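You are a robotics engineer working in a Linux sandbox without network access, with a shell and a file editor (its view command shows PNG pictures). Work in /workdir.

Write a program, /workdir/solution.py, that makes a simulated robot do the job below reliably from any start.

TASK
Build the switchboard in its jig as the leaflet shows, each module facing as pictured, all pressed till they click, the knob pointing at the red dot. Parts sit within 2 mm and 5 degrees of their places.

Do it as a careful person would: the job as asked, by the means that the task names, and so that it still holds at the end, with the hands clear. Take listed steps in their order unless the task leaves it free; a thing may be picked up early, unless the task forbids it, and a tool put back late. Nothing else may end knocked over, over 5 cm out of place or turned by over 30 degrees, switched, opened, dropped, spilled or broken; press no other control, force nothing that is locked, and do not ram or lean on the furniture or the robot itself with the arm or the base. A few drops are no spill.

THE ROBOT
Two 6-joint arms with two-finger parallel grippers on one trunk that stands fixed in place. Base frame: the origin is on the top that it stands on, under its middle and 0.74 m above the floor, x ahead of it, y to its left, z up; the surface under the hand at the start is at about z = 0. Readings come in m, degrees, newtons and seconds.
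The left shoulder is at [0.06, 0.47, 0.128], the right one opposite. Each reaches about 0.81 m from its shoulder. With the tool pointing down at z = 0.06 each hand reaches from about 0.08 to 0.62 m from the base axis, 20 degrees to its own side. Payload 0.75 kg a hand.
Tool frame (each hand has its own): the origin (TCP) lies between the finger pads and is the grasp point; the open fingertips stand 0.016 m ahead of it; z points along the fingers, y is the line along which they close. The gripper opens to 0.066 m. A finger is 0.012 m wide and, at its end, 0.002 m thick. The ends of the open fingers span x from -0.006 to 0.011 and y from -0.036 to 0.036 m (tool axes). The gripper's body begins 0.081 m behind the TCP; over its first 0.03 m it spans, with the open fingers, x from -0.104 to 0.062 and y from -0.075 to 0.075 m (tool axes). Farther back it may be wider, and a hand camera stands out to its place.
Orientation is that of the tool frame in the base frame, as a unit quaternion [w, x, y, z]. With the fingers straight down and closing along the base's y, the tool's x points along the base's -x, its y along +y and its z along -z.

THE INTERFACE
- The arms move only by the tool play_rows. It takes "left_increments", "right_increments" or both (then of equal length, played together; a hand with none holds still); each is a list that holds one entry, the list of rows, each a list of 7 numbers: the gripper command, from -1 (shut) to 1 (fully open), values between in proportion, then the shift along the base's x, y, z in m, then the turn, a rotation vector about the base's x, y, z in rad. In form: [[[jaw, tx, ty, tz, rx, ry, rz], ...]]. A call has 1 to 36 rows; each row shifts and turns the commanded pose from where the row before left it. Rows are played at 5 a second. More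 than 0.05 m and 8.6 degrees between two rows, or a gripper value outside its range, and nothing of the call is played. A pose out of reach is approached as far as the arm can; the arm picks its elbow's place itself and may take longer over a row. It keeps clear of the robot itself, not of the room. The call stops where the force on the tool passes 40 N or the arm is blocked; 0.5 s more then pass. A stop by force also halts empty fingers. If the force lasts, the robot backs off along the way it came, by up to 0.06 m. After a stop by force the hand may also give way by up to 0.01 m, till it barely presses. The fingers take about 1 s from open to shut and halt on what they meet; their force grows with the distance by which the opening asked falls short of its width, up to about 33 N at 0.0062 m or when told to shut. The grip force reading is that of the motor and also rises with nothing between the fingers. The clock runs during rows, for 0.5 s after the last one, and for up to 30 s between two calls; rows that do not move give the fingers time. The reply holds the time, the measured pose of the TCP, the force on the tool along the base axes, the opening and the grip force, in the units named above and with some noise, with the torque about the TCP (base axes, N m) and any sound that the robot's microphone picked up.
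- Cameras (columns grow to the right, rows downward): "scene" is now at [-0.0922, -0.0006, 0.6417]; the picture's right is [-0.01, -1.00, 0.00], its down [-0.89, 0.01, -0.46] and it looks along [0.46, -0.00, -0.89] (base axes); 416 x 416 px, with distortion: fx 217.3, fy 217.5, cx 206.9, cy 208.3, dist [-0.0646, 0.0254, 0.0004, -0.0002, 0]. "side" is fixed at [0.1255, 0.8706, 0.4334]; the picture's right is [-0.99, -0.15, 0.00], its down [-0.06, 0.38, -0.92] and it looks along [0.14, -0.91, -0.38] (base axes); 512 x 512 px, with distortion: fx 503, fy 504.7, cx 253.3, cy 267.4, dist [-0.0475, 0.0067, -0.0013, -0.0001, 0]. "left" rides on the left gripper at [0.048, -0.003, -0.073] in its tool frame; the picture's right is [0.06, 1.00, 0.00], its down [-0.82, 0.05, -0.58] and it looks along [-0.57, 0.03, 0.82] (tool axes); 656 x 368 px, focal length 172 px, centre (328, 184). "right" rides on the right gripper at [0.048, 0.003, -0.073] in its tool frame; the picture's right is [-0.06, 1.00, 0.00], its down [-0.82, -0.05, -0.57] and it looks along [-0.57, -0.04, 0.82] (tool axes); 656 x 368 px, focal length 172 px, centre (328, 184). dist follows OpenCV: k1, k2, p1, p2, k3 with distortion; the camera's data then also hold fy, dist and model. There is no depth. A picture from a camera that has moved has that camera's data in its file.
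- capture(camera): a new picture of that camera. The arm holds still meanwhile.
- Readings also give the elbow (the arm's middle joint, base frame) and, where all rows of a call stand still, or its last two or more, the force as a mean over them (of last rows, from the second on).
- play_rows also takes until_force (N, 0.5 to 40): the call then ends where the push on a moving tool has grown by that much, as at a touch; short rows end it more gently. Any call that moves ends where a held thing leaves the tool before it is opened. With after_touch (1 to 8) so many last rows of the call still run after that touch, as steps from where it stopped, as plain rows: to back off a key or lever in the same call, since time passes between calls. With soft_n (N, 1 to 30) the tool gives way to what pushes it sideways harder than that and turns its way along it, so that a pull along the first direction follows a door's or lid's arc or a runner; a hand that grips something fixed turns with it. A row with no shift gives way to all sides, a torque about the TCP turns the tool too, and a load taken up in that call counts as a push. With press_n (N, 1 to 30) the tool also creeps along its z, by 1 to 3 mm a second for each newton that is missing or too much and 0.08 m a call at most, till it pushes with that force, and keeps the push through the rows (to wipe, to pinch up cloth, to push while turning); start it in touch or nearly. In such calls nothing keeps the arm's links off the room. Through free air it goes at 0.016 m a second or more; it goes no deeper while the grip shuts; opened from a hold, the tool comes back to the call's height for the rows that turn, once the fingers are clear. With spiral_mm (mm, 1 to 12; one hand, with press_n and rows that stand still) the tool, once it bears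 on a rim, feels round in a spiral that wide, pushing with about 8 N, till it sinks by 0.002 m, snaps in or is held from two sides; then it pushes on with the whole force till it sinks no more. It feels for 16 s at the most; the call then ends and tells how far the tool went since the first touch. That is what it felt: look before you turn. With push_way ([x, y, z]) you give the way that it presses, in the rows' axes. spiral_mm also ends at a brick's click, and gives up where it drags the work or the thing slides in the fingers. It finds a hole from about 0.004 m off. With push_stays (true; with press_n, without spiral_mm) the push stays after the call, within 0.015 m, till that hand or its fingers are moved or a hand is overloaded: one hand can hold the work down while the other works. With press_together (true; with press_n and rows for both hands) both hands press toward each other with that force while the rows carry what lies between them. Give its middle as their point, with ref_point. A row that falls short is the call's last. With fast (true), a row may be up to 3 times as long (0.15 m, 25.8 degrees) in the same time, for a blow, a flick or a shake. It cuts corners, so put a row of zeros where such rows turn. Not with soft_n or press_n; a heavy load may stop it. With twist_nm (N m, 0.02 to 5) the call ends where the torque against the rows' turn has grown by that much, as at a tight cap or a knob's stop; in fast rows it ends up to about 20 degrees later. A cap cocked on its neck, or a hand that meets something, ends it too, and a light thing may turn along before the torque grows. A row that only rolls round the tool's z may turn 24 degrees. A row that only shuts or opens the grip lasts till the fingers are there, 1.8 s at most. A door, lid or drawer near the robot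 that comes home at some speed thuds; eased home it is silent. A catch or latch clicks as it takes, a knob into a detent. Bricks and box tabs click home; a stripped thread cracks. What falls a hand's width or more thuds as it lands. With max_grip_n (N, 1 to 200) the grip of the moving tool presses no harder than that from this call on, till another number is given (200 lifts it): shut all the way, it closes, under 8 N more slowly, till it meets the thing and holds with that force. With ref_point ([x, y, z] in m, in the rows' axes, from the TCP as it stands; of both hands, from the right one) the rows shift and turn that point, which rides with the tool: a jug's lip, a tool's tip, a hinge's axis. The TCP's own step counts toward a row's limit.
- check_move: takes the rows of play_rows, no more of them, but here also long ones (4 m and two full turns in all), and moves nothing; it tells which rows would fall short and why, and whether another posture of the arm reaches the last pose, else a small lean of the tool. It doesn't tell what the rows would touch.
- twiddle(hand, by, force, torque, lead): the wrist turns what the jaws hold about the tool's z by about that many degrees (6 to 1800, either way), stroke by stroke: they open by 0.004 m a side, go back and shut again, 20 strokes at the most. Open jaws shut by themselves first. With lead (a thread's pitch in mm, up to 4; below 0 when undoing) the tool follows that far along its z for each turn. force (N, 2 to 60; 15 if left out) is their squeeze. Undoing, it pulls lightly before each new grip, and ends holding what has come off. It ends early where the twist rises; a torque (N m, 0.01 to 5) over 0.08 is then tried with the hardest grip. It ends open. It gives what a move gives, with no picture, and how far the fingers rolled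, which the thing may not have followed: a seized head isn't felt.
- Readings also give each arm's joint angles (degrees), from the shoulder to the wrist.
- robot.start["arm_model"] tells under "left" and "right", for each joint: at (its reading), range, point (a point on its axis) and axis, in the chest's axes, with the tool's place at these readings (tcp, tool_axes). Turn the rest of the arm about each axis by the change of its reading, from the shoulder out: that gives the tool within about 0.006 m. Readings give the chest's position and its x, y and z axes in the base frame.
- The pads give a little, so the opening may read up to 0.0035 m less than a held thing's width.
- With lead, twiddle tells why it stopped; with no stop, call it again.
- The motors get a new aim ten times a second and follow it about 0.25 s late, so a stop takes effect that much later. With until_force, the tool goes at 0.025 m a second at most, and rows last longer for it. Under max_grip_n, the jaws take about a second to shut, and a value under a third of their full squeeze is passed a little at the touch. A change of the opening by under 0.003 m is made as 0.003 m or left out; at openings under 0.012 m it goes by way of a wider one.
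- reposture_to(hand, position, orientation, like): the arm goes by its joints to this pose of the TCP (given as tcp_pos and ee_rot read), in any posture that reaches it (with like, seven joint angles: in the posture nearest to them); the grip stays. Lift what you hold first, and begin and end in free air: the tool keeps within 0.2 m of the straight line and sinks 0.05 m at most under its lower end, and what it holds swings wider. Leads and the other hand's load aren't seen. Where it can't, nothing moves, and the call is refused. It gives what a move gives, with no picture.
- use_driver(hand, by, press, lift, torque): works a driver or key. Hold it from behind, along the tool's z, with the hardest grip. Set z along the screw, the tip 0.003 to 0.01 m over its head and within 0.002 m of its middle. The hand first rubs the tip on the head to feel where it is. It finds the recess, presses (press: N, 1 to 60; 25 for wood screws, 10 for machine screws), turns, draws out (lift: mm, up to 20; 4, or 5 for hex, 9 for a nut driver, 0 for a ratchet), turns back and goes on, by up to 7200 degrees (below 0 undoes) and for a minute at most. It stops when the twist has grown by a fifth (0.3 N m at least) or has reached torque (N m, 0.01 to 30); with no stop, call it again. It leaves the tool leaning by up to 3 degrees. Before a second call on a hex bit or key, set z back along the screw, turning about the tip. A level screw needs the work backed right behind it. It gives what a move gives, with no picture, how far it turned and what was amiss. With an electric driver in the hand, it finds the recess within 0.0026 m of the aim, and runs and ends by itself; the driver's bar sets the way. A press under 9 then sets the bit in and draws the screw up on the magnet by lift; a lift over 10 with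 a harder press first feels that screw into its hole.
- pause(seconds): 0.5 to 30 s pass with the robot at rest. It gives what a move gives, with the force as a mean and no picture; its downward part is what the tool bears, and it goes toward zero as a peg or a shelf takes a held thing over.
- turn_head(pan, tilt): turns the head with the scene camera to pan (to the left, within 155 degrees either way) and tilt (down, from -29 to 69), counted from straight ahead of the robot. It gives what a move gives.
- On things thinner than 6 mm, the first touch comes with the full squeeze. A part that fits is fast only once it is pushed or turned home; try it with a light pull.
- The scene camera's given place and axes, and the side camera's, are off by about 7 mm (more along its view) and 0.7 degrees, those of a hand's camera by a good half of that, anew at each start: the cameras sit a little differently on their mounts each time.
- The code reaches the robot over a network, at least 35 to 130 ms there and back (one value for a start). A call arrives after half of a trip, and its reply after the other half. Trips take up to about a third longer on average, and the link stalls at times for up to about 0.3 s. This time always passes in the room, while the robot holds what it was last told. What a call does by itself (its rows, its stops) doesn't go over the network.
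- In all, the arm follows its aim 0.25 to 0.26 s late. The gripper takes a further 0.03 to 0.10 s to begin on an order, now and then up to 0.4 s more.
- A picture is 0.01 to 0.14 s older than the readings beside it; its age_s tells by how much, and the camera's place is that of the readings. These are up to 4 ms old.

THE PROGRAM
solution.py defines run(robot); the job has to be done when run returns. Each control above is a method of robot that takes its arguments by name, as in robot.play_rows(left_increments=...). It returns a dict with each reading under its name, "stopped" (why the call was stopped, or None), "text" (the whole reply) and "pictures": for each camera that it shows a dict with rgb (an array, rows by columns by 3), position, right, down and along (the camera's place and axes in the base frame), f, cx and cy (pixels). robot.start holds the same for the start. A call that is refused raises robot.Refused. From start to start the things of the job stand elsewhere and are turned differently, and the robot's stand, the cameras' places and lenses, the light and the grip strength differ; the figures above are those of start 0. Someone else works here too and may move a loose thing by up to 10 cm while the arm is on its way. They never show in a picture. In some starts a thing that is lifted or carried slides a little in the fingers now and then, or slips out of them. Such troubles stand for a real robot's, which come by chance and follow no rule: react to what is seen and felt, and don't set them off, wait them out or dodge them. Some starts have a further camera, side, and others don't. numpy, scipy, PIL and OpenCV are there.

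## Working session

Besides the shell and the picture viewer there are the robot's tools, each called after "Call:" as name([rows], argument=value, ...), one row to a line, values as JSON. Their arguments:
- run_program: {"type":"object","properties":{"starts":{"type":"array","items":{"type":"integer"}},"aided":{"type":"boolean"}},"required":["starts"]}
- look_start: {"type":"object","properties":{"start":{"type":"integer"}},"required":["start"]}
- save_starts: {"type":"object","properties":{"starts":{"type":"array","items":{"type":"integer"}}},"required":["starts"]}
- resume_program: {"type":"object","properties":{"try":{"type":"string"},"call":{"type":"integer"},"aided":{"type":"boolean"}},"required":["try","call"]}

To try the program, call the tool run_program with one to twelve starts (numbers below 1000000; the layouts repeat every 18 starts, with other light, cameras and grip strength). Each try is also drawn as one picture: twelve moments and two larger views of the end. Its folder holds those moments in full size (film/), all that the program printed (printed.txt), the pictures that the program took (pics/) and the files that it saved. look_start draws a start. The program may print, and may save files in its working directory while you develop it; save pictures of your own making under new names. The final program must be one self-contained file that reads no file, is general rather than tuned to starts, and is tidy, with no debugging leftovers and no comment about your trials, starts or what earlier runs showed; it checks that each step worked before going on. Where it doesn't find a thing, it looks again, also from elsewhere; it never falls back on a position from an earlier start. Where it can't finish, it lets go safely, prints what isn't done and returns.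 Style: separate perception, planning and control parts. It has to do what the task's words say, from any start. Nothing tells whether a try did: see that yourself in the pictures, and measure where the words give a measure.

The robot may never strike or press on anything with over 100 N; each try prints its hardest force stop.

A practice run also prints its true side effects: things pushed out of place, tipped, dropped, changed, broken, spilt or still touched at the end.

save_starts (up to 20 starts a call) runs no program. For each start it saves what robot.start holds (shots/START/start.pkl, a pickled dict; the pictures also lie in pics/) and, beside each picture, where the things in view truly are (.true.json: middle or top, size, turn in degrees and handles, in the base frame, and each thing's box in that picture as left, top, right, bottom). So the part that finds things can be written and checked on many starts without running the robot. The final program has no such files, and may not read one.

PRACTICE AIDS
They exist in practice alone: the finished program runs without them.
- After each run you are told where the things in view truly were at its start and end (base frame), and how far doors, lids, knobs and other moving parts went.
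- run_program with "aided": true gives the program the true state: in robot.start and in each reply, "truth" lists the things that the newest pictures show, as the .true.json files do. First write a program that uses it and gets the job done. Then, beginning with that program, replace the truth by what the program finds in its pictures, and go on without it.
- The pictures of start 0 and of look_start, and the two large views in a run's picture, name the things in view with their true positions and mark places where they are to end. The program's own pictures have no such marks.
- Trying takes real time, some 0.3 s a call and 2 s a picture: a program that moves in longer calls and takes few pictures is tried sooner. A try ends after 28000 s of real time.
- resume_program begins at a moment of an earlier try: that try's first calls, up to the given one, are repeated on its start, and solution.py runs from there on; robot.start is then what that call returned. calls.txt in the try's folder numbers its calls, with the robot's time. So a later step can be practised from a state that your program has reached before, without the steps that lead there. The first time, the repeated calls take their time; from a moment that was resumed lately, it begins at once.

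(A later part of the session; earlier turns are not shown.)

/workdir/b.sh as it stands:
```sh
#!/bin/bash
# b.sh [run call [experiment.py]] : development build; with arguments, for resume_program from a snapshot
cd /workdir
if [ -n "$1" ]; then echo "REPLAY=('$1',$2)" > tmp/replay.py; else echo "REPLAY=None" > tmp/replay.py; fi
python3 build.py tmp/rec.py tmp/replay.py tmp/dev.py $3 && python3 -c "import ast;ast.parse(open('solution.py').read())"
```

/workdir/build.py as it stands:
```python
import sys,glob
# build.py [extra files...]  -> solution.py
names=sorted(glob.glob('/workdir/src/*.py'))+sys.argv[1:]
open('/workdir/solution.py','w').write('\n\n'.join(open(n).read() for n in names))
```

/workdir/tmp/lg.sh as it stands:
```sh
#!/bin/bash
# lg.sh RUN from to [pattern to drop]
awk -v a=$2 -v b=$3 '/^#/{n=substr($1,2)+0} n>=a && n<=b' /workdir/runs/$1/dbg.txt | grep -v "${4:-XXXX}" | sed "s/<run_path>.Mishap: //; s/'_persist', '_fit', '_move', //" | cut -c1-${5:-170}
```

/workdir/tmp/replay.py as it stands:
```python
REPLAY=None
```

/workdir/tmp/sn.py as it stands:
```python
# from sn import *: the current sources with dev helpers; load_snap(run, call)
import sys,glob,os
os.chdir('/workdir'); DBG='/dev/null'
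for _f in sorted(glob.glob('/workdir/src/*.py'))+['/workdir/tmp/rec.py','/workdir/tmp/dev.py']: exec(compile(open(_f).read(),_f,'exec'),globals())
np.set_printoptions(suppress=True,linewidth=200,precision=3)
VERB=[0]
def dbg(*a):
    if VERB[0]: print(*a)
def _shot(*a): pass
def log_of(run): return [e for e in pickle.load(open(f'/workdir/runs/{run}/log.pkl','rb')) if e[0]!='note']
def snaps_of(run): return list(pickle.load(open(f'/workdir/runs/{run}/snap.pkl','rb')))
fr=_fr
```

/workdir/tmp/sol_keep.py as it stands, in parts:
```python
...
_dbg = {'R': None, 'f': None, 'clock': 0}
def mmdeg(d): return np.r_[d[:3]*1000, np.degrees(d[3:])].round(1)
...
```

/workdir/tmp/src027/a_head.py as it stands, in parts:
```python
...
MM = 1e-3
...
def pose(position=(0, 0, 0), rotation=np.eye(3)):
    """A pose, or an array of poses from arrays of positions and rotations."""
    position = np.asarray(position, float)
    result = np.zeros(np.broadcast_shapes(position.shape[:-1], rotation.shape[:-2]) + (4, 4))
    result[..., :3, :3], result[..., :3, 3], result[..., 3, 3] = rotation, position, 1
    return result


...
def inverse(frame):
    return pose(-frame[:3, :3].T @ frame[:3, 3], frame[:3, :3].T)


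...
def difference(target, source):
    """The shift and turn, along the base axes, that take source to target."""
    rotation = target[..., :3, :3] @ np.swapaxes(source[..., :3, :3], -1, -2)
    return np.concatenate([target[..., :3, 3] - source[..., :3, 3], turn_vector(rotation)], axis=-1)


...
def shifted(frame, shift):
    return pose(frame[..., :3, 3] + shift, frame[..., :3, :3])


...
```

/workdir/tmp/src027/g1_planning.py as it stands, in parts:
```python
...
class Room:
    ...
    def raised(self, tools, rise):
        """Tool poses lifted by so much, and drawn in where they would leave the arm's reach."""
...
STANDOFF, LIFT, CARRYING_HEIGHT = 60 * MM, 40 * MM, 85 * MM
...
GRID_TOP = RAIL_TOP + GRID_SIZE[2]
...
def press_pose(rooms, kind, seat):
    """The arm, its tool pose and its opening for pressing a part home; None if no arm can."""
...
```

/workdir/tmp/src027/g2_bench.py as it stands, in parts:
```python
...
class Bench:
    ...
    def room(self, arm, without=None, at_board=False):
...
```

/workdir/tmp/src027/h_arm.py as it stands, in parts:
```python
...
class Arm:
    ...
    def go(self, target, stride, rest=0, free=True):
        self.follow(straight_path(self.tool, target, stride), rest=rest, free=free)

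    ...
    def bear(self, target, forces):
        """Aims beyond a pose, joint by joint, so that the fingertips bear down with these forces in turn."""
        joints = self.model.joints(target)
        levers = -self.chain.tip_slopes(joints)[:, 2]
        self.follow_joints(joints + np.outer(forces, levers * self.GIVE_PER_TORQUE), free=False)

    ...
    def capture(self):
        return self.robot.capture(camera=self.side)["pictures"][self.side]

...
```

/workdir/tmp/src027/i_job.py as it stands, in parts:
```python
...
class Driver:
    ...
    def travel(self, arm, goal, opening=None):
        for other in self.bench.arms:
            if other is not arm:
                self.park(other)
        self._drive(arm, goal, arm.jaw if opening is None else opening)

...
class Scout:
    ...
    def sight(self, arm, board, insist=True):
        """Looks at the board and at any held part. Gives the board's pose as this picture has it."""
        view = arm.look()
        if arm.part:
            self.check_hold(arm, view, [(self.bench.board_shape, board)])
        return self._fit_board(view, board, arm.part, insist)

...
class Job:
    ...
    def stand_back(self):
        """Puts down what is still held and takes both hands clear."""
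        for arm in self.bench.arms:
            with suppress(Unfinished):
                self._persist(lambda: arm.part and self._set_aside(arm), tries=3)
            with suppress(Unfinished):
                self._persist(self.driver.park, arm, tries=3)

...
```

```bash
cd /workdir && bash tmp/lg.sh 027_start19 318 365 "zzz" 190; cd tmp; python3 ov.py 027_start19 344,347,456,569 2; python3 - <<'E'
from sn import *
L=log_of('027_start19')
for n in list(range(335,362)):
    e=L[n]; r=e[2]
    if e[0]=='play_rows': 
        s=[k for k in e[1] if 'increments' in k][0].split('_')[0]
        print(n,s,len(e[1][s+'_increments'][0]),np.round(r[s+'_tcp_pos'],4),r[s+'_force'],r[s+'_grip_width'],r.get('heard'),[k for k in r if 'sound' in k or 'hear' in k])
E
```

```text
#318 521s SECURED outlet
#318 521s PICK left plate (0.448,0.152,0.000) upright y85 lean 0 w20 
#321 530s    refit plate -> plate 1.00 [ 0.3  2.9 -0.5 -0.2  0.2 -0.2]
#323 531s    refit plate -> plate 0.98 [-0.1  0.8  0.3 -0.3  0.2  0. ]
#325 535s   jaw 0 -> 18.7
#327 537s    held plate -> 0.99 slip [ 0.1 -0.2  0.   0.2  0.1  0.2]
#327 537s SEAT left plate
#329 540s    held plate -> 1.00 slip [-0.1  0.1  0.   0.1  0.   0. ]
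#329 540s    sight board [ 0.1 -0.8  0.7  0.2  0.2  0.2] part in board [ -0.8   0.6  86.6  -0.9  -0.7 179.7]
#330 541s       step 2 to z 83.0 err [-0.9 -0.7 -1.5  0.1  0.2] [-3.8  7.8 -2.1]
#331 543s       step 3 to z 73.0 err [ 0.9  0.3  1.2 -0.2 -0.1] [-0.1 -0.4  2.2]
#332 543s    held plate -> 0.97 slip [-0.2 -0.1  0.  -0.   0.1 -0. ]
#332 543s    sight board [-0.   0.4 -0.5 -0.1  0.1 -0. ] part in board [  -0.5    3.2   74.7    3.4  -13.6 -179.3]
#333 544s       step 4 to z 67.0 err [-0.7 -0.5 -2.5 -0.1  0.3] [ 2.8 -5.8  0. ]
#334 545s       step 2 to z 62.0 err [ 0.6 -0.9  1.4 -0.2 -0.1] [ 1.2 -3.8  0.5]
#335 551s       step 23 to z 46.0 err [ 0.1  0.8  5.5  0.3 -0.9] [0.1 0.1 1.4]
#336 551s    held plate -> 0.95 slip [ 0.   0.1  0.  -0.1  0.2 -0.3]
#336 551s    sight board [-0.5 -0.2 -0.2 -0.2  0.2  0.1] part in board [  -0.1    1.2   51.7    0.7    0.9 -179.5]
#337 553s       step 7 to z 78.7 err [ 0.1  0.9 -2.2  0.2  0.1] [ 0.2 -0.6 -4.5]
#338 554s       step 2 to z 81.5 err [-0.4  0.1  1.2  0.3 -0. ] [-4.5  6.9 -2.3]
#339 555s       step 3 to z 71.5 err [ 0.2 -0.2  1.7  0.1 -0. ] [ 1.1 -1.5  2.1]
#340 555s    held plate -> 0.99 slip [-0.1 -0.   0.  -0.   0.  -0. ]
#340 555s    sight board [-0.   0.1  0.4  0.4 -0.1  0.1] part in board [  -2.3    3.    72.7    4.   -13.5 -179.2]
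#341 557s       step 3 to z 65.5 err [-0.1  0.3  0.8 -0.1 -0.3] [ 0.5 -0.5  2.5]
#342 558s       step 3 to z 60.5 err [-0.7  0.4 -1.6 -0.2  0.3] [ 1.3 -2.   1.6]
#343 563s       step 23 to z 44.5 err [-0.4 -0.1  2.9  0.3 -0.3] [ 1.7 -5.6  3.1]
#344 563s    held plate -> 0.99 slip [ 0.2 -0.   0.  -0.  -0.1  0. ]
#344 563s    sight board [ 0.  -0.3 -0.5 -0.6 -0.1 -0. ] part in board [  -0.5   -0.1   47.8   -0.3    0.3 -179.8]
#344 563s   let go (0.299,0.016,0.048) upright y91 [ 1.7 -5.6  3.1]
#345 566s   jaw 23 -> 22.7
#347 567s    refit plate -> plate 1.00 [ 0.2 -0.6 -0.2 -0.4 -1.4 -0.1]
#347 567s    laid in board [  0.6   0.2  39.8  -0.6  -2.2 179.9]
#347 567s  PRESS plate owed 1
#350 571s    sight board [ 0.1 -0.4 -0.  -0.1 -0.8  0.1]
#360 582s   pushed [-1.   0.4  0.1 -0.1  0.4  0.1] [ 0.8  2.1 29.4] clicks 3 pops 0
#361 583s  PRESS plate owed 1
#364 586s    sight board [ 0.1  0.2 -0.1 -0.2 -0.9 -0. ]
335 left 24 [0.259 0.012 0.072] [0.1, 0.1, 1.4] 0.0187 None []
337 left 7 [0.26  0.012 0.096] [0.2, -0.6, -4.5] 0.0187 None []
338 left 2 [0.265 0.015 0.107] [-4.5, 6.9, -2.3] 0.0187 None []
339 left 4 [0.264 0.015 0.098] [1.1, -1.5, 2.1] 0.0187 None []
341 left 3 [0.265 0.015 0.092] [0.5, -0.5, 2.5] 0.0187 None []
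342 left 3 [0.265 0.015 0.084] [1.3, -2.0, 1.6] 0.0187 None []
343 left 24 [0.258 0.012 0.068] [1.7, -5.6, 3.1] 0.0187 None []
345 left 1 [0.257 0.011 0.068] [1.3, -1.3, 1.5] 0.0227 None []
346 left 4 [0.257 0.012 0.107] [0.4, 0.2, -3.5] 0.0227 None []
348 left 4 [0.291 0.02  0.107] [-4.0, 7.3, -2.0] 0.0645 None []
349 left 5 [0.291 0.018 0.09 ] [1.7, -1.1, 2.1] 0.0645 None []
351 left 3 [0.289 0.018 0.075] [0.6, -1.3, 2.9] 0.0645 None []
352 left 4 [0.289 0.019 0.067] [-0.7, -1.4, 2.4] 0.0645 None []
353 left 2 [0.289 0.019 0.066] [-0.1, -1.9, 9.5] 0.0646 None []
354 left 2 [0.289 0.018 0.066] [0.7, -4.6, 17.5] 0.0646 None []
355 left 2 [0.289 0.019 0.065] [4.2, -7.8, 17.5] 0.0645 None []
356 left 2 [0.289 0.019 0.065] [2.5, -3.4, 19.9] 0.0642 None []
357 left 2 [0.289 0.019 0.065] [0.9, 0.3, 20.2] 0.0641 None []
358 left 2 [0.289 0.019 0.065] [2.2, -1.1, 24.6] 0.0642 None []
359 left 2 [0.289 0.019 0.065] [2.2, -2.9, 27.1] 0.0641 None []
360 left 2 [0.289 0.019 0.065] [0.8, 2.1, 29.4] 0.064 None []
361 left 5 [0.288 0.02  0.103] [0.7, 0.8, -2.9] 0.0645 None []
```

View /workdir/tmp/a.png

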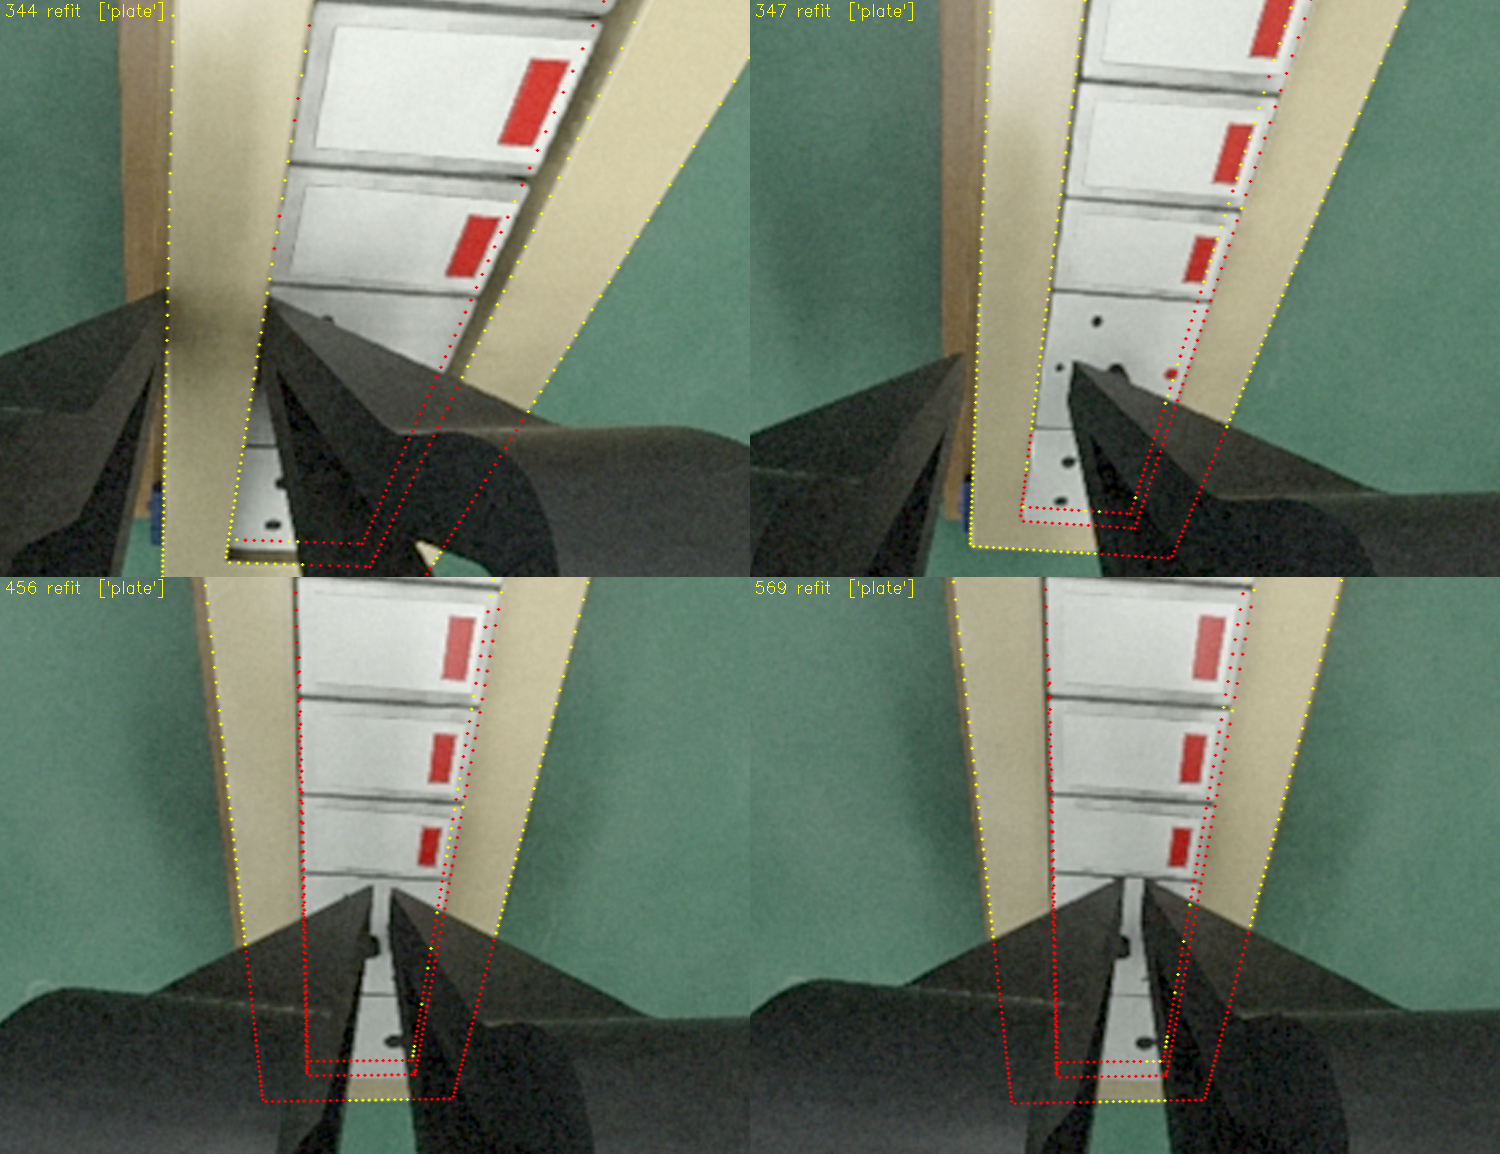

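```bash
cd /workdir/tmp; python3 - <<'E'
from sn import *
L=log_of('027_start19')
for n in (343,344,345,346,347,353): print(n,L[n][0],list(L[n][2].keys())[-8:],L[n][2]['text'][-420:].replace('\n',' | '),'\n')
E
cd ..; for d in runs/02[457]_*; do echo "$d: $(grep -A60 'SEAT.*plate' $d/dbg.txt | grep 'let go\|laid in\|pushed\|SECURED plate' | head -4 | cut -d' ' -f3- | sed 's/  */ /g; s/let go ([^)]*,\([0-9.]*\)).*/go \1/' | tr '\n' '|' | cut -c1-210)"; done
```

```text
343 play_rows ['right_gripper_force', 'right_joint angles', 'right_elbow', "left joints allow a turn about the tool's z of", 'chest position', 'chest axes', 'head pan, tilt', 'pictures'] 011] | right_force: [0.9, 0.8, -0.1] | right_wrist_torque: [0.03, 0.01, 0.04] | right_grip_width: 0.0538 | right_gripper_force: 0.1 | right_joint angles: [1.8, -24.9, 0.0, 107.4, -1.3, 93.5, 1.2] | right_elbow: [-0.0119, -0.472, 0.425] | left joints allow a turn about the tool's z of: [150.0, -190.0] | chest position: [0.0001, 0.0001, 0.1281] | chest axes: [[1.0, 0.0, 0.0], [0.0, 1.0, 0.0], [0.0, 0.0, 1.0]] | head pan, tilt: [0.0, 62.1] 

344 capture ['stopped', 'text', 'taken', 'pictures'] taken 

345 play_rows ['right_gripper_force', 'right_joint angles', 'right_elbow', "left joints allow a turn about the tool's z of", 'chest position', 'chest axes', 'head pan, tilt', 'pictures'] ht_mean force: [1.25, 0.13, 0.36] | right_wrist_torque: [0.02, -0.01, 0.03] | right_grip_width: 0.0538 | right_gripper_force: 0.1 | right_joint angles: [1.8, -24.9, 0.0, 107.4, -1.3, 93.5, 1.2] | right_elbow: [-0.0119, -0.472, 0.425] | left joints allow a turn about the tool's z of: [150.0, -190.0] | chest position: [0.0001, 0.0001, 0.1281] | chest axes: [[1.0, 0.0, 0.0], [0.0, 1.0, 0.0], [0.0, 0.0, 1.0]] | head pan, tilt: [0.0, 62.1] 

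346 play_rows ['right_gripper_force', 'right_joint angles', 'right_elbow', "left joints allow a turn about the tool's z of", 'chest position', 'chest axes', 'head pan, tilt', 'pictures'] .011] | right_force: [1.0, 1.0, 0.4] | right_wrist_torque: [0.0, -0.01, 0.01] | right_grip_width: 0.0538 | right_gripper_force: 0.0 | right_joint angles: [1.8, -24.9, 0.0, 107.4, -1.3, 93.5, 1.2] | right_elbow: [-0.0119, -0.472, 0.425] | left joints allow a turn about the tool's z of: [150.0, -190.0] | chest position: [0.0001, 0.0001, 0.1281] | chest axes: [[1.0, 0.0, 0.0], [0.0, 1.0, 0.0], [0.0, 0.0, 1.0]] | head pan, tilt: [0.0, 62.1] 

347 capture ['stopped', 'text', 'taken', 'pictures'] taken 

353 play_rows ['right_gripper_force', 'right_joint angles', 'right_elbow', "left joints allow a turn about the tool's z of", 'chest position', 'chest axes', 'head pan, tilt', 'pictures'] ght_force: [1.0, -0.4, 0.2] | right_wrist_torque: [0.02, 0.01, 0.03] | right_grip_width: 0.0538 | right_gripper_force: 0.1 | right_joint angles: [1.8, -25.0, 0.0, 107.4, -1.4, 93.6, 1.2] | right_elbow: [-0.013, -0.472, 0.4249] | left joints allow a turn about the tool's z of: [140.0, -200.0] | chest position: [0.0001, 0.0001, 0.1281] | chest axes: [[1.0, 0.0, 0.0001], [0.0, 1.0, 0.0], [-0.0001, 0.0, 1.0]] | head pan, tilt: [0.0, 62.1] 

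runs/024_start0:  let go (0.320,0.180,-0.001) upright y-0 [-2.6 1.7 7.4]|
runs/024_start10:  go 0.049| pushed [ 0.1 0.4 1.3 -0.1 0. -0.1] [ 0.8 -2.8 21.8] clicks 4| pushed [ 0.3 -0.2 -0.9 -0.1 -0. -0.1] [ 4.8 5.2 19.8] clicks 4| go 0.051|
runs/024_start11:  go 0.048| pushed [ 0.3 0.8 1.1 -0.4 -0.2 -0.1] [-0.2 1.3 17.7] clicks 4|
runs/024_start9:  go 0.050| pushed [ 0.2 -1. 1.3 -0.5 -0.1 0.4] [ 0.9 -0.6 22.4] clicks 4|
runs/025_start19: 
runs/025_start20: 
runs/025_start21: 
runs/025_start22:  go 0.048| laid in board [ 0.6 -0.2 40.3 -0.1 -0.7 180. ]| pushed [-0.1 -0.1 -0.4 -0.2 0.1 0.1] [ 1.3 -1.6 24.9] clicks 4 pops 0|SECURED plate|
runs/025_start23: 
runs/025_start24: 
runs/025_start25: 
runs/025_start30:  go 0.049| laid in board [ -0.5 -0.7 40.7 0.3 -2.3 179.8]| pushed [ 0.2 -1.3 0.7 -0.3 0.2 0. ] [ 0.8 -3.1 25.4] clicks 2 pops 0|SECURED plate|
runs/025_start31:  let go (0.170,-0.178,-0.009) upright y-91 [-0.8 -1.9 8.9]| go 0.049| laid in board [ -0. 0.3 40.5 -0.2 0.9 179.8]| pushed [-0.7 0.7 -0. 0. -0. 0.1] [ 1.3 1.1 21.4] clicks 7 pops 0|
runs/025_start33: 
runs/025_start34: 
runs/025_start35:  go 0.046| laid in board [ 0.3 0.7 39.7 1.2 -0.3 -0.4]| pushed [-0.3 0.3 0.1 0. -0.1 0.1] [-0.5 -2.4 26.2] clicks 5 pops 0|SECURED plate|
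runs/027_start19:  go 0.048| laid in board [ 0.6 0.2 39.8 -0.6 -2.2 179.9]| pushed [-1. 0.4 0.1 -0.1 0.4 0.1] [ 0.8 2.1 29.4] clicks 3 pops 0| pushed [-0.2 0.1 0.8 -0.3 -0.1 0.3] [ 4.2 -4.6 30.4] clicks 3 pops 0|
runs/027_start20:  go 0.048| laid in board [ 0.1 -0.3 40.5 0.2 -0.1 -180. ]| pushed [ 0.1 0. -0.1 -0.1 -0.1 -0.1] [ 1.2 -1.3 19.3] clicks 5 pops 0|SECURED plate|
runs/027_start21:  go 0.050| laid in board [-0.6 0.3 40.5 -0.7 0.1 0.1]| pushed [ 0.1 0. 0.7 0.1 -0.2 0.3] [ 2.2 3. 22.2] clicks 7 pops 0|SECURED plate|
runs/027_start23:  go 0.047| laid in board [ 1. -0.1 39.3 1.4 -0.4 -0.3]| pushed [ 1.2 -0. 0.4 0.1 -0.4 -0.1] [ 0.8 -1.5 32.4] clicks 4 pops 0| pushed [ 0.2 -0.3 0.6 -0.2 -0.1 0. ] [ 2.4 -3.6 23.2] clicks 5 pops 0|
runs/027_start24:  go 0.047| laid in board [ -0.1 0.1 40.2 -0.4 0.6 179.7]| pushed [-0.6 0.2 0.1 -0.1 -0.1 -0.3] [ 3.9 -5.4 20.7] clicks 4 pops 0|SECURED plate|
runs/027_start25:  go 0.051| laid in board [ 1.5 -0.8 47. 5.8 -0.7 179.6]| go 0.047| laid in board [ -0.6 -0.2 40.5 0.5 0.4 -179.7]|
runs/027_start26:  go 0.048| laid in board [-0.3 0.2 40.6 0.4 -0. 0. ]| pushed [ 1.1 -0. 0.3 0.1 -0.3 -0.1] [ 2.5 3.7 23.6] clicks 6 pops 0|SECURED plate|
runs/027_start27:  go 0.049| laid in board [ 0.7 -0.4 40.3 0.3 -0. 0. ]| pushed [ 0.1 0.5 0.3 -0.4 -0.2 0.2] [ 3.7 -3.7 22.6] clicks 4 pops 0|SECURED plate|
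runs/027_start32:  go 0.047| laid in board [ 0.7 -0. 39.8 1.7 -0.1 -0.1]| pushed [ 0. -0.5 -0.5 0.2 -0.2 -0.1] [ 0.5 3.1 24.8] clicks 5 pops 0|SECURED plate|
runs/027_start33:  go 0.049| laid in board [-0.7 0.3 40.5 -0.3 -0.1 0.1]| pushed [ 0.7 0. 0.4 0.1 -0.1 0.1] [ 1.7 2.1 25.3] clicks 7 pops 0|SECURED plate|
runs/027_start34:  go 0.050| laid in board [ 0.1 -0.1 40.3 -0.2 0.1 -179.8]| pushed [ 0.8 -0.1 -0.3 -0.1 -0.1 0. ] [ 0.8 1.4 18. ] clicks 4 pops 0|SECURED plate|
runs/027_start36:  go 0.050| laid in board [ -0.2 -0.1 40. -0.1 -3.2 179.7]| pushed [ 0.4 0.3 0.7 0.1 -0. 0. ] [ 2.9 2.9 26.5] clicks 5 pops 0|SECURED plate|
```

```bash
cd /workdir; grep -A70 'SEAT.*plate' runs/027_start23/dbg.txt | grep -v "step\|held " | cut -c1-170 | sed -n '2,16p'; cd tmp; python3 - <<'E'
from sn import *
for run in ('027_start23','027_start32','027_start20'):
    L=log_of(run); t=open(f'runs/{run}/dbg.txt').read().splitlines()
    a=int([l for l in t if 'PRESS plate' in l][0].split()[0][1:]); b=int([l for l in t if 'SECURED plate' in l][0].split()[0][1:])
    print(run)
    for n in range(a+3,b):
        e=L[n]; r=e[2]
        if e[0]=='play_rows': 
            s=[k for k in e[1] if 'increments' in k][0].split('_')[0]
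            print(' ',n,s,len(e[1][s+'_increments'][0]),r[s+'_tcp_pos'],r[s+'_force'],r[s+'_grip_width'],r.get('heard'))
E
cat x1.py | head -30
```

```text
#367 604s    sight board [-0.2 -0.3  0.1  0.1 -0.8  0. ] part in board [-1.5  1.3 83.3 -1.2  0.6 -0. ]
#370 607s    sight board [ 1.   0.  -0.  -0.1 -1.  -0.1] part in board [-0.9  2.3 74.9 -9.9 -2.2  0. ]
#374 615s    sight board [-1.3  0.1 -0.7  0.1  1.6 -0. ] part in board [-0.  -0.2 47.7  1.5 -0.4 -0.1]
#374 615s   let go (0.283,0.059,0.047) upright y-90 [-0.5 -1.5 -0.4]
#375 617s   jaw 23 -> 22.7
#377 618s    refit plate -> plate 1.00 [-0.1 -1.  -0.7 -0.3 -1.4 -0.3]
#377 618s    laid in board [ 1.  -0.1 39.3  1.4 -0.4 -0.3]
#377 618s  PRESS plate owed 1
#380 622s    sight board [-1.7 -0.6 -0.1 -0.2  0.9  0.1]
#390 633s   pushed [ 1.2 -0.   0.4  0.1 -0.4 -0.1] [ 0.8 -1.5 32.4] clicks 4 pops 0
#391 634s  PRESS plate owed 1
#394 638s    sight board [-0.2 -0.2 -0.3 -0.1 -0.   0.1]
#401 646s   pushed [ 0.2 -0.3  0.6 -0.2 -0.1  0. ] [ 2.4 -3.6 23.2] clicks 5 pops 0
#402 647s SECURED plate
#402 647s PICK left knob (0.313,-0.102,0.002) upright y-90 lean 16 w25 
027_start23
  381 left 3 [0.2947, 0.085, 0.0767] [0.3, 0.2, 2.5] 0.0642 None
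  382 left 4 [0.295, 0.085, 0.0679] [-1.0, 1.5, 5.3] 0.0642 None
  383 left 2 [0.2954, 0.0847, 0.0678] [-0.8, -0.5, 8.8] 0.0642 None
  384 left 2 [0.2958, 0.0846, 0.0678] [-1.4, 1.5, 12.8] 0.064 None
  385 left 2 [0.296, 0.0847, 0.0676] [-1.0, 0.1, 15.4] 0.0642 None
  386 left 2 [0.2959, 0.0845, 0.0671] [-1.5, 2.7, 16.8] 0.0642 None
  387 left 2 [0.2959, 0.0846, 0.0668] [1.4, -2.2, 19.0] 0.0642 None
  388 left 2 [0.2961, 0.0847, 0.0665] [-1.5, 0.6, 23.5] 0.064 None
  389 left 2 [0.2963, 0.0848, 0.0665] [-2.2, -0.8, 26.2] 0.064 None
  390 left 2 [0.2964, 0.0848, 0.0664] [0.8, -1.5, 32.4] 0.064 None
  391 left 5 [0.2966, 0.0846, 0.1046] [0.2, -0.9, -2.9] 0.0642 None
  392 left 4 [0.2967, 0.085, 0.1073] [4.3, -6.4, 0.2] 0.0642 None
  393 left 5 [0.2956, 0.085, 0.0902] [-0.5, -1.2, 1.6] 0.0642 None
  395 left 3 [0.2956, 0.0863, 0.0764] [-0.1, -1.3, 1.5] 0.0642 None
  396 left 4 [0.2957, 0.085, 0.0662] [-1.1, 2.9, 3.4] 0.0642 None
  397 left 2 [0.2957, 0.0851, 0.0662] [1.0, 1.1, 10.1] 0.0642 None
  398 left 2 [0.2958, 0.0851, 0.0663] [-0.9, 1.9, 10.9] 0.0642 None
  399 left 2 [0.2958, 0.0852, 0.0662] [0.8, -2.1, 19.3] 0.0642 None
  400 left 2 [0.2958, 0.0852, 0.0663] [-0.2, 0.1, 17.9] 0.0642 None
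  401 left 2 [0.2959, 0.085, 0.0663] [2.4, -3.6, 23.2] 0.0642 snap
027_start32
  380 right 3 [0.1609, -0.0191, 0.0776] [-0.1, 0.5, 1.6] 0.0638 None
  381 right 4 [0.163, -0.0197, 0.0683] [0.5, 0.6, 4.5] 0.064 None
  382 right 2 [0.163, -0.0197, 0.0681] [-0.9, -1.9, 7.2] 0.0638 None
  383 right 2 [0.1631, -0.0197, 0.0679] [0.6, 1.9, 12.3] 0.0638 None
  384 right 2 [0.163, -0.0197, 0.0679] [-0.5, 0.4, 17.1] 0.0638 None
  385 right 2 [0.1629, -0.0198, 0.0679] [0.1, -0.8, 19.0] 0.0638 None
  386 right 2 [0.1629, -0.0199, 0.0677] [1.3, 3.0, 21.6] 0.0638 None
  387 right 2 [0.1626, -0.0202, 0.0665] [0.5, 3.1, 24.8] 0.0638 snap
027_start20
  393 left 3 [0.2385, 0.0692, 0.0767] [0.2, -0.8, 1.9] 0.0641 None
  394 left 4 [0.2397, 0.0686, 0.0671] [-0.6, -0.1, 4.8] 0.0641 None
  395 left 2 [0.2399, 0.0685, 0.0668] [-0.2, -1.0, 14.2] 0.0641 None
  396 left 2 [0.2399, 0.0685, 0.0668] [1.6, -2.0, 16.4] 0.0641 None
  397 left 2 [0.2398, 0.0686, 0.0668] [0.3, 0.5, 16.8] 0.0641 None
  398 left 2 [0.2398, 0.0687, 0.0666] [1.1, -2.8, 20.2] 0.0641 None
  399 left 2 [0.2396, 0.0691, 0.0657] [1.2, -1.3, 19.3] 0.0641 snap
_wrap(Arm,'bear',after=lambda r,arm,t,f: dbg('     bear',f[-1],mmdeg(difference(arm.tool,t)),arm.force,arm.clicks))
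def experiment(job):
    B=job.bench; arm=B.arms[0]; part=[p for p in B.loose if p.kind=='plate'][0]; board=B.jig.frame
    in_board=pose((0,0,GRID_TOP*MM)); c=arm.clicks
    for x in (0,-70,70):
        dbg('PRESS AT',x)
        board=job.fitter._press(arm,part,in_board@pose((x*MM,0,0)),board)
        board=job.scout.sight(arm,part,board)
    look=B.jig.frame
    job.stand_back()
```

```bash
cd /workdir; cat > tmp/x1.py <<'E'
def experiment(job):
    B=job.bench; part=[p for p in B.loose if p.kind=='plate'][0]; J=B.jig.frame; seat=J@pose((0,0,GRID_TOP*MM)); R=_dbg['R']
    def truth(arm):
        r=R.capture(camera=arm.side); dbg('TRUTH',[(t['name'][:10],t['centre'],t.get('yaw'),t.get('tilt')) for t in r.get('truth',[]) if t['name'] in('face plate','module grid')] if isinstance(r.get('truth'),list) else r.get('truth'))
    arm,home,opening=press_pose([B.room(a,at_board=True) for a in B.arms],'plate',seat)
    job.driver.travel(arm,B.room(arm).raised(home,LIFT),opening)
    arm.go(shifted(home,24*MM*Z),stride=8*MM,rest=2); truth(arm)
    home=job.scout.sight(arm,J)@inverse(J)@home; c=arm.clicks
    for way in (X,-X,Y,-Y):
        d=J[:3,:3]@way
        arm.go(shifted(home,10*MM*Z),stride=5*MM); arm.go(shifted(home,1*MM*Z),stride=2.5*MM,free=False)
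        arm.bear(home,[1.5,3,4.5])
        for k in (1,2,3,4):
            arm.bear(shifted(home,d*k*MM),[4.5,4.5]); dbg('  rub',way,k,mmdeg(difference(inverse(J)@arm.tool,inverse(J)@home))[:3],arm.force,arm.clicks)
        for f in (9,15,21,27):
            arm.bear(shifted(home,d*3*MM),[f-3,f]); dbg('  bear',f,mmdeg(difference(inverse(J)@arm.tool,inverse(J)@home))[:3],arm.force,arm.clicks)
        arm.go(shifted(home,24*MM*Z),stride=8*MM,rest=2); truth(arm)
        if arm.clicks>c: break
    job.stand_back()
E
./b.sh 027_start19 456 tmp/x1.py
```

```text
(no output)
```

Call:
resume_program(try="runs/027_start19", call=456, aided=true)

```text
start 19: the program crashed; ended at 754 s after 54 calls; force stops 1, the hardest at 40 N; side effects: board plate is still touched; picture: runs/028_start19/film.png
truly, at the start (base frame, m): module grid middle [0.196, 0.241, 0.005], turned 167.0 degrees; pilot light middle [0.445, -0.026, 0.011], turned -74.0 degrees; rocker switch middle [0.175, -0.074, 0.011], turned -167.0 degrees; rocker switch middle [0.185, -0.318, 0.011], turned -54.0 degrees; rocker switch middle [0.344, -0.168, 0.011], turned -36.0 degrees; fan regulator middle [0.272, -0.401, 0.019], turned 167.0 degrees; outlet module middle [0.329, -0.26, 0.015], turned -13.0 degrees; regulator knob middle [0.413, -0.182, 0.007], turned 56.0 degrees; face plate middle [0.437, 0.156, 0.005], turned 84.0 degrees; switchboard leaflet middle [0.62, 0.029, 0.133], turned -86.0 degrees
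truly, at the end (base frame, m): module grid middle [0.287, 0.021, 0.035], turned -90.0 degrees; pilot light middle [0.287, 0.101, 0.038], turned -90.0 degrees; rocker switch middle [0.287, 0.078, 0.039], turned -90.0 degrees; rocker switch middle [0.287, 0.032, 0.039], turned -90.0 degrees; rocker switch middle [0.287, 0.055, 0.039], turned -90.0 degrees; fan regulator middle [0.287, -0.002, 0.041], turned -90.0 degrees; outlet module middle [0.287, -0.048, 0.037], turned -90.0 degrees; regulator knob middle [0.413, -0.182, 0.007], turned 56.0 degrees; face plate middle [0.287, 0.021, 0.045], turned 90.0 degrees; switchboard leaflet middle [0.62, 0.029, 0.133], turned -86.0 degrees
Traceback (most recent call last):
  File "solution.py", line 2326, in run
    try: _replay_run(robot)
         ~~~~~~~~~~~^^^^^^^
  File "solution.py", line 2283, in run
    try: _plain_run(R)
         ~~~~~~~~~~^^^
  File "solution.py", line 2320, in _plain_run
    if 'experiment' in globals(): return experiment(job)
                                         ~~~~~~~~~~^^^^^
  File "solution.py", line 2345, in experiment
    arm.bear(shifted(home,d*3*MM),[f-3,f]); dbg('  bear',f,mmdeg(difference(inverse(J)@arm.tool,inverse(J)@home))[:3],arm.force,arm.clicks)
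    ~~~~~~~~^^^^^^^^^^^^^^^^^^^^^^^^^^^^^^
  File "solution.py", line 1691, in bear
    self.follow_joints(joints + np.outer(forces, levers * self.GIVE_PER_TORQUE), free=False)
    ~~~~~~~~~~~~~~~~~~^^^^^^^^^^^^^^^^^^^^^^^^^^^^^^^^^^^^^^^^^^^^^^^^^^^^^^^^^^^^^^^^^^^^^^
  File "solution.py", line 1659, in follow_joints
    self._send(aims, rest)
    ~~~~~~~~~~^^^^^^^^^^^^
  File "solution.py", line 1646, in _send
    raise Mishap(f"the {self.side} arm was stopped")
<run_path>.Mishap: the left arm was stopped
```

```bash
cd /workdir; grep -v "^ \|Traceback" runs/028_start19/dbg.txt | cut -c1-260
```

```text
#459 701s TRUTH [('module gri', [0.288, 0.021, 0.035], -90.0, 0), ('face plate', [0.287, 0.021, 0.045], 90.0, 0)]
#460 701s    sight board [ 0.1  0.3  0.1 -0.1 -0.8 -0. ]
#464 706s   rub [1. 0. 0.] 1 [ 0.1 -0.5  0.2] [-1.7  5.1  6.4] 3
#465 707s   rub [1. 0. 0.] 2 [ 0.2 -0.5  0.3] [-3.4  5.6  7.9] 3
#466 708s   rub [1. 0. 0.] 3 [ 1.9 -0.4  0.7] [-0.9  5.8  5.5] 3
#467 709s   rub [1. 0. 0.] 4 [ 2.3 -0.4  0.7] [-3.9  9.1  7.1] 3
#468 710s   bear 9 [ 2.3 -0.3  0.4] [ 1.9 -1.8 19.4] 3
#469 711s   bear 15 [ 2.4 -0.4  0.3] [ 1.4 -1.5 22.1] 3
#470 712s   bear 21 [ 2.4 -0.5  0.2] [ 3.2 -2.8 30.3] 3
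#471 713s   bear 27 [ 2.3 -0.6  0.2] [ 2.7 -4.  36.7] 3
#473 715s TRUTH [('module gri', [0.288, 0.02, 0.035], -90.0, 0), ('face plate', [0.287, 0.019, 0.045], 90.0, 0)]
#477 720s   rub [-1. -0. -0.] 1 [-1.  -0.5  0.2] [ 1.  -1.4 14.1] 3
#478 721s   rub [-1. -0. -0.] 2 [-1.  -0.5  0.2] [-0.6 -1.6 12.4] 3
#479 722s   rub [-1. -0. -0.] 3 [-1.1 -0.5  0.2] [ 2.2 -7.6 14.3] 3
#480 723s   rub [-1. -0. -0.] 4 [-1.6 -0.7  0.3] [ 2.8 -9.5  9.7] 3
#481 724s   bear 9 [-1.8 -0.7  0.3] [ 0.7 -1.  13.7] 3
#482 725s   bear 15 [-1.9 -0.8  0.2] [ 0.5 -3.  20.4] 3
#483 726s   bear 21 [-2.1 -0.9  0.1] [ 3.2 -3.5 27.1] 3
#484 727s   bear 27 [-2.4 -0.7  0. ] [ 2.9 -4.3 33.2] 3
#486 729s TRUTH [('module gri', [0.288, 0.02, 0.035], -90.0, 0), ('face plate', [0.287, 0.02, 0.045], 90.0, 0)]
#490 734s   rub [0. 1. 0.] 1 [ 0.2 -0.8  0.3] [-1.2  1.  11.1] 3
#491 735s   rub [0. 1. 0.] 2 [ 0.4 -0.5  0.2] [-5.1  5.8  8.7] 3
#492 736s   rub [0. 1. 0.] 3 [ 0.4 -0.4  0.2] [-3.1  2.3 11.9] 3
#493 737s   rub [0. 1. 0.] 4 [ 0.4 -0.3  0.3] [-3.9  3.8 12.1] 3
#494 738s   bear 9 [ 0.4 -0.3  0.3] [-2.8 -0.6 18.2] 3
#495 739s   bear 15 [ 0.5 -0.2  0.2] [-0.5 -1.  24.2] 3
#496 740s   bear 21 [ 0.5 -0.2  0.1] [ 0.4 -2.7 31.3] 3
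#497 741s   bear 27 [ 0.4 -0.2  0. ] [ 2.2 -4.2 37.6] 3
#499 742s TRUTH [('module gri', [0.288, 0.02, 0.035], -90.0, 0), ('face plate', [0.287, 0.021, 0.045], 90.0, 0)]
#503 747s   rub [-0. -1. -0.] 1 [-0.3  0.2  0.6] [ 3.3 -2.3 12.9] 3
#504 748s   rub [-0. -1. -0.] 2 [-0.3  0.2  0.6] [ 2.2 -1.6 14.2] 3
#505 749s   rub [-0. -1. -0.] 3 [-0.3  0.1  0.6] [ 5.9 -5.2 15.2] 3
#506 750s   rub [-0. -1. -0.] 4 [-0.4  0.   0.7] [ 5.6 -6.7 15.4] 3
#507 751s   bear 9 [-0.4  0.   0.7] [ 4.1 -3.1 16.4] 3
#508 752s   bear 15 [-0.1 -0.1  0.7] [ 5.1 -4.5 20. ] 3
#509 753s   bear 21 [-0.2 -0.2  0.6] [ 6.5 -5.1 28.9] 3
<run_path>.Mishap: the left arm was stopped

#510 754s END cpu 1s
```

```bash
cd /workdir/tmp; python3 - <<'E'
from sn import *
np.set_printoptions(precision=4)
L=log_of('028_start19')
r=[e[2] for e in L if isinstance(e[2],dict) and 'truth' in e[2]][-1]
print([t for t in r['truth'] if t['name'] in ('face plate','rocker switch')][:2]); print([t['name'] for t in r['truth']])
def show(run,a,b):
    L=log_of(run); print(run)
    for n in range(a,b):
        e=L[n]; r=e[2]
        if e[0]=='play_rows': 
            s=[k for k in e[1] if 'increments' in k][0].split('_')[0]
            w,x,y,z=r[s+'_ee_rot']; R=Rotation.from_quat([x,y,z,w]).as_matrix()
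            print(' ',n,s,r[s+'_tcp_pos'],r[s+'_force'],r[s+'_wrist_torque'],np.degrees(R[2,:2]).round(2),r.get('heard'))
show('027_start19',351,361); show('027_start19',365,373); show('027_start23',382,391); show('027_start23',396,402)
for run in sorted(glob.glob('runs/02[457]*/dbg.txt')):
    t=open(run).read().splitlines(); run=run.split('/')[1]
    b=[l for l in t if 'SECURED plate' in l]
    if b:
        b=int(b[0].split()[0][1:]); show(run,b-2,b)
E
```

```text
[{'name': 'rocker switch', 'centre': [0.287, 0.078, 0.039], 'size': [0.022, 0.045, 0.034], 'yaw': -90.0, 'tilt': 0, 'foot_top_z': [0.022, 0.056]}, {'name': 'rocker switch', 'centre': [0.287, 0.032, 0.039], 'size': [0.022, 0.045, 0.034], 'yaw': -90.0, 'tilt': 0, 'foot_top_z': [0.022, 0.056]}]
['module grid', 'pilot light', 'rocker switch', 'rocker switch', 'rocker switch', 'fan regulator', 'outlet module', 'regulator knob', 'face plate', 'switchboard leaflet']
027_start19
  351 left [0.2895, 0.0184, 0.0746] [0.6, -1.3, 2.9] [0.09, 0.09, 0.02] [1.47 1.61] None
  352 left [0.2891, 0.0187, 0.0669] [-0.7, -1.4, 2.4] [0.12, 0.11, 0.02] [1.55 1.69] None
  353 left [0.2892, 0.0186, 0.0664] [-0.1, -1.9, 9.5] [0.18, 0.33, -0.02] [1.47 1.61] None
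  354 left [0.2892, 0.0185, 0.0657] [0.7, -4.6, 17.5] [0.24, 0.56, -0.06] [1.31 1.61] None
  355 left [0.2891, 0.0188, 0.0653] [4.2, -7.8, 17.5] [0.12, 0.52, -0.02] [1.3  1.45] None
  356 left [0.289, 0.019, 0.0652] [2.5, -3.4, 19.9] [-0.04, 0.64, -0.01] [1.38 1.53] None
  357 left [0.2889, 0.0192, 0.0651] [0.9, 0.3, 20.2] [-0.07, 0.58, 0.06] [1.38 1.53] None
  358 left [0.2889, 0.0193, 0.065] [2.2, -1.1, 24.6] [-0.01, 0.81, 0.08] [1.38 1.53] None
  359 left [0.2888, 0.0194, 0.0649] [2.2, -2.9, 27.1] [-0.06, 0.8, 0.09] [1.46 1.29] None
  360 left [0.2888, 0.0195, 0.0649] [0.8, 2.1, 29.4] [-0.11, 0.87, 0.01] [1.46 1.29] None
027_start19
  365 left [0.2891, 0.02, 0.0745] [1.6, -3.0, 1.4] [0.1, 0.14, 0.0] [1.55 1.53] None
  366 left [0.2898, 0.0195, 0.066] [0.2, -0.5, 3.6] [0.14, 0.14, 0.01] [1.55 2.18] None
  367 left [0.2898, 0.0195, 0.0658] [0.5, -1.1, 8.4] [-0.02, 0.18, 0.08] [1.47 2.1 ] None
  368 left [0.2898, 0.0196, 0.0656] [2.0, -1.4, 12.2] [-0.05, 0.39, 0.08] [1.39 2.02] None
  369 left [0.2898, 0.0196, 0.0656] [2.5, -5.4, 17.8] [0.11, 0.58, 0.01] [1.39 2.02] None
  370 left [0.2897, 0.0197, 0.0655] [1.3, -2.5, 19.3] [0.04, 0.58, -0.03] [1.3  1.94] None
  371 left [0.2897, 0.0197, 0.0655] [2.4, -4.8, 23.8] [0.14, 0.74, 0.1] [1.3  1.78] None
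  372 left [0.2894, 0.0197, 0.0655] [4.6, -7.4, 27.6] [0.14, 0.91, 0.04] [1.3  1.78] None
027_start23
  382 left [0.295, 0.085, 0.0679] [-1.0, 1.5, 5.3] [0.08, -0.09, 0.01] [ 4.24 -4.51] None
  383 left [0.2954, 0.0847, 0.0678] [-0.8, -0.5, 8.8] [0.18, -0.15, 0.01] [ 4.07 -4.35] None
  384 left [0.2958, 0.0846, 0.0678] [-1.4, 1.5, 12.8] [0.23, -0.35, 0.03] [ 3.99 -4.44] None
  385 left [0.296, 0.0847, 0.0676] [-1.0, 0.1, 15.4] [0.18, -0.37, 0.03] [ 3.99 -4.27] None
  386 left [0.2959, 0.0845, 0.0671] [-1.5, 2.7, 16.8] [0.04, -0.47, -0.01] [ 3.91 -4.2 ] None
  387 left [0.2959, 0.0846, 0.0668] [1.4, -2.2, 19.0] [0.13, -0.43, -0.02] [ 4.15 -4.11] None
  388 left [0.2961, 0.0847, 0.0665] [-1.5, 0.6, 23.5] [0.15, -0.81, 0.02] [ 4.15 -4.11] None
  389 left [0.2963, 0.0848, 0.0665] [-2.2, -0.8, 26.2] [-0.01, -1.01, 0.03] [ 4.14 -4.12] None
  390 left [0.2964, 0.0848, 0.0664] [0.8, -1.5, 32.4] [0.26, -0.94, -0.01] [ 4.15 -4.11] None
027_start23
  396 left [0.2957, 0.085, 0.0662] [-1.1, 2.9, 3.4] [-0.06, 0.04, -0.01] [ 4.13 -3.46] None
  397 left [0.2957, 0.0851, 0.0662] [1.0, 1.1, 10.1] [-0.03, 0.34, -0.02] [ 4.21 -3.22] None
  398 left [0.2958, 0.0851, 0.0663] [-0.9, 1.9, 10.9] [-0.1, -0.19, -0.03] [ 4.05 -3.38] None
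  399 left [0.2958, 0.0852, 0.0662] [0.8, -2.1, 19.3] [0.16, 0.02, -0.04] [ 4.05 -3.38] None
  400 left [0.2958, 0.0852, 0.0663] [-0.2, 0.1, 17.9] [-0.03, -0.1, 0.06] [ 4.05 -3.38] None
  401 left [0.2959, 0.085, 0.0663] [2.4, -3.6, 23.2] [0.1, -0.08, 0.0] [ 4.05 -3.38] snap
025_start22
  393 left [0.34, 0.0213, 0.0621] [2.8, -1.5, 22.4] [0.19, -0.04, -0.02] [-11.93  -0.02] None
  394 left [0.3398, 0.0215, 0.0611] [1.3, -1.6, 24.9] [0.03, -0.22, 0.01] [-11.93  -0.02] snap
025_start30
  373 left [0.2875, -0.029, 0.0645] [0.1, -1.4, 22.9] [0.08, 0.19, 0.08] [14.54 -0.21] None
  374 left [0.2876, -0.0285, 0.0635] [0.8, -3.1, 25.4] [0.12, 0.22, -0.09] [14.46 -0.13] snap
025_start31
  548 right [0.3378, -0.0892, 0.0646] [0.8, 2.4, 20.2] [0.24, -0.13, 0.0] [-0.23 -2.67] None
  549 right [0.3377, -0.089, 0.0637] [1.3, 1.1, 21.4] [0.12, -0.15, -0.02] [-0.23 -2.84] snap
025_start35
  356 left [0.3417, 0.0705, 0.0657] [-0.6, -0.2, 18.5] [0.01, -0.39, 0.07] [ 1.14 -0.81] None
  357 left [0.3411, 0.0703, 0.0651] [-0.5, -2.4, 26.2] [0.21, -0.79, 0.03] [ 1.14 -0.81] snap
027_start20
  398 left [0.2398, 0.0687, 0.0666] [1.1, -2.8, 20.2] [0.04, 0.27, -0.03] [ 0.58 -0.22] None
  399 left [0.2396, 0.0691, 0.0657] [1.2, -1.3, 19.3] [-0.14, 0.35, -0.03] [ 0.74 -0.21] snap
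027_start21
  420 right [0.3413, -0.0797, 0.0658] [1.6, 2.5, 20.8] [-0.15, -0.2, -0.02] [0.82 0.31] None
  421 right [0.3411, -0.0801, 0.0651] [2.2, 3.0, 22.2] [-0.12, -0.32, -0.01] [1.06 0.22] snap
027_start23
  400 left [0.2958, 0.0852, 0.0663] [-0.2, 0.1, 17.9] [-0.03, -0.1, 0.06] [ 4.05 -3.38] None
  401 left [0.2959, 0.085, 0.0663] [2.4, -3.6, 23.2] [0.1, -0.08, 0.0] [ 4.05 -3.38] snap
027_start24
  359 left [0.2872, 0.0168, 0.0675] [1.5, -4.7, 19.7] [0.08, 0.17, -0.01] [-0.89  0.1 ] None
  360 left [0.287, 0.0168, 0.0667] [3.9, -5.4, 20.7] [0.12, 0.53, -0.04] [-0.64  0.18] snap
027_start25
  476 right [0.2862, -0.0726, 0.0652] [0.9, 3.3, 19.4] [-0.2, -0.17, 0.09] [-0.58 -1.37] None
  477 right [0.2863, -0.0721, 0.0643] [2.9, 4.1, 22.8] [0.0, -0.06, -0.02] [-0.82 -1.45] snap
027_start26
  350 right [0.2423, -0.0791, 0.0657] [1.8, 0.4, 19.8] [0.13, -0.34, 0.04] [1.21 0.13] None
  351 right [0.242, -0.0792, 0.0654] [2.5, 3.7, 23.6] [-0.14, -0.62, 0.02] [1.21 0.13] snap
027_start27
  376 left [0.3379, 0.0193, 0.069] [2.3, -2.0, 19.5] [-0.04, 0.1, 0.04] [-15.24  -1.12] None
  377 left [0.3384, 0.0194, 0.0684] [3.7, -3.7, 22.6] [-0.06, 0.36, -0.04] [-15.32  -1.04] snap
027_start32
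  386 right [0.1629, -0.0199, 0.0677] [1.3, 3.0, 21.6] [-0.01, 0.1, -0.03] [-15.14   1.74] None
  387 right [0.1626, -0.0202, 0.0665] [0.5, 3.1, 24.8] [-0.07, 0.21, 0.02] [-14.99   1.74] snap
027_start33
  381 right [0.3419, -0.0787, 0.0665] [4.4, 4.3, 23.0] [-0.06, -0.12, 0.07] [1.71 0.55] None
  382 right [0.3418, -0.0786, 0.0657] [1.7, 2.1, 25.3] [-0.16, -0.23, 0.0] [1.71 0.55] snap
027_start34
  383 left [0.2448, 0.0205, 0.0616] [2.4, -5.2, 20.5] [0.23, -0.09, -0.02] [2.82 1.84] None
  384 left [0.2447, 0.0209, 0.0611] [0.8, 1.4, 18.0] [-0.13, -0.36, -0.01] [2.9  1.76] snap
027_start36
  498 right [0.3408, -0.0327, 0.0659] [-1.0, -1.8, 20.9] [0.0, -0.09, 0.04] [-12.73   1.69] None
  499 right [0.341, -0.0332, 0.065] [2.9, 2.9, 26.5] [-0.27, -0.01, 0.01] [-12.65   1.79] snap
```

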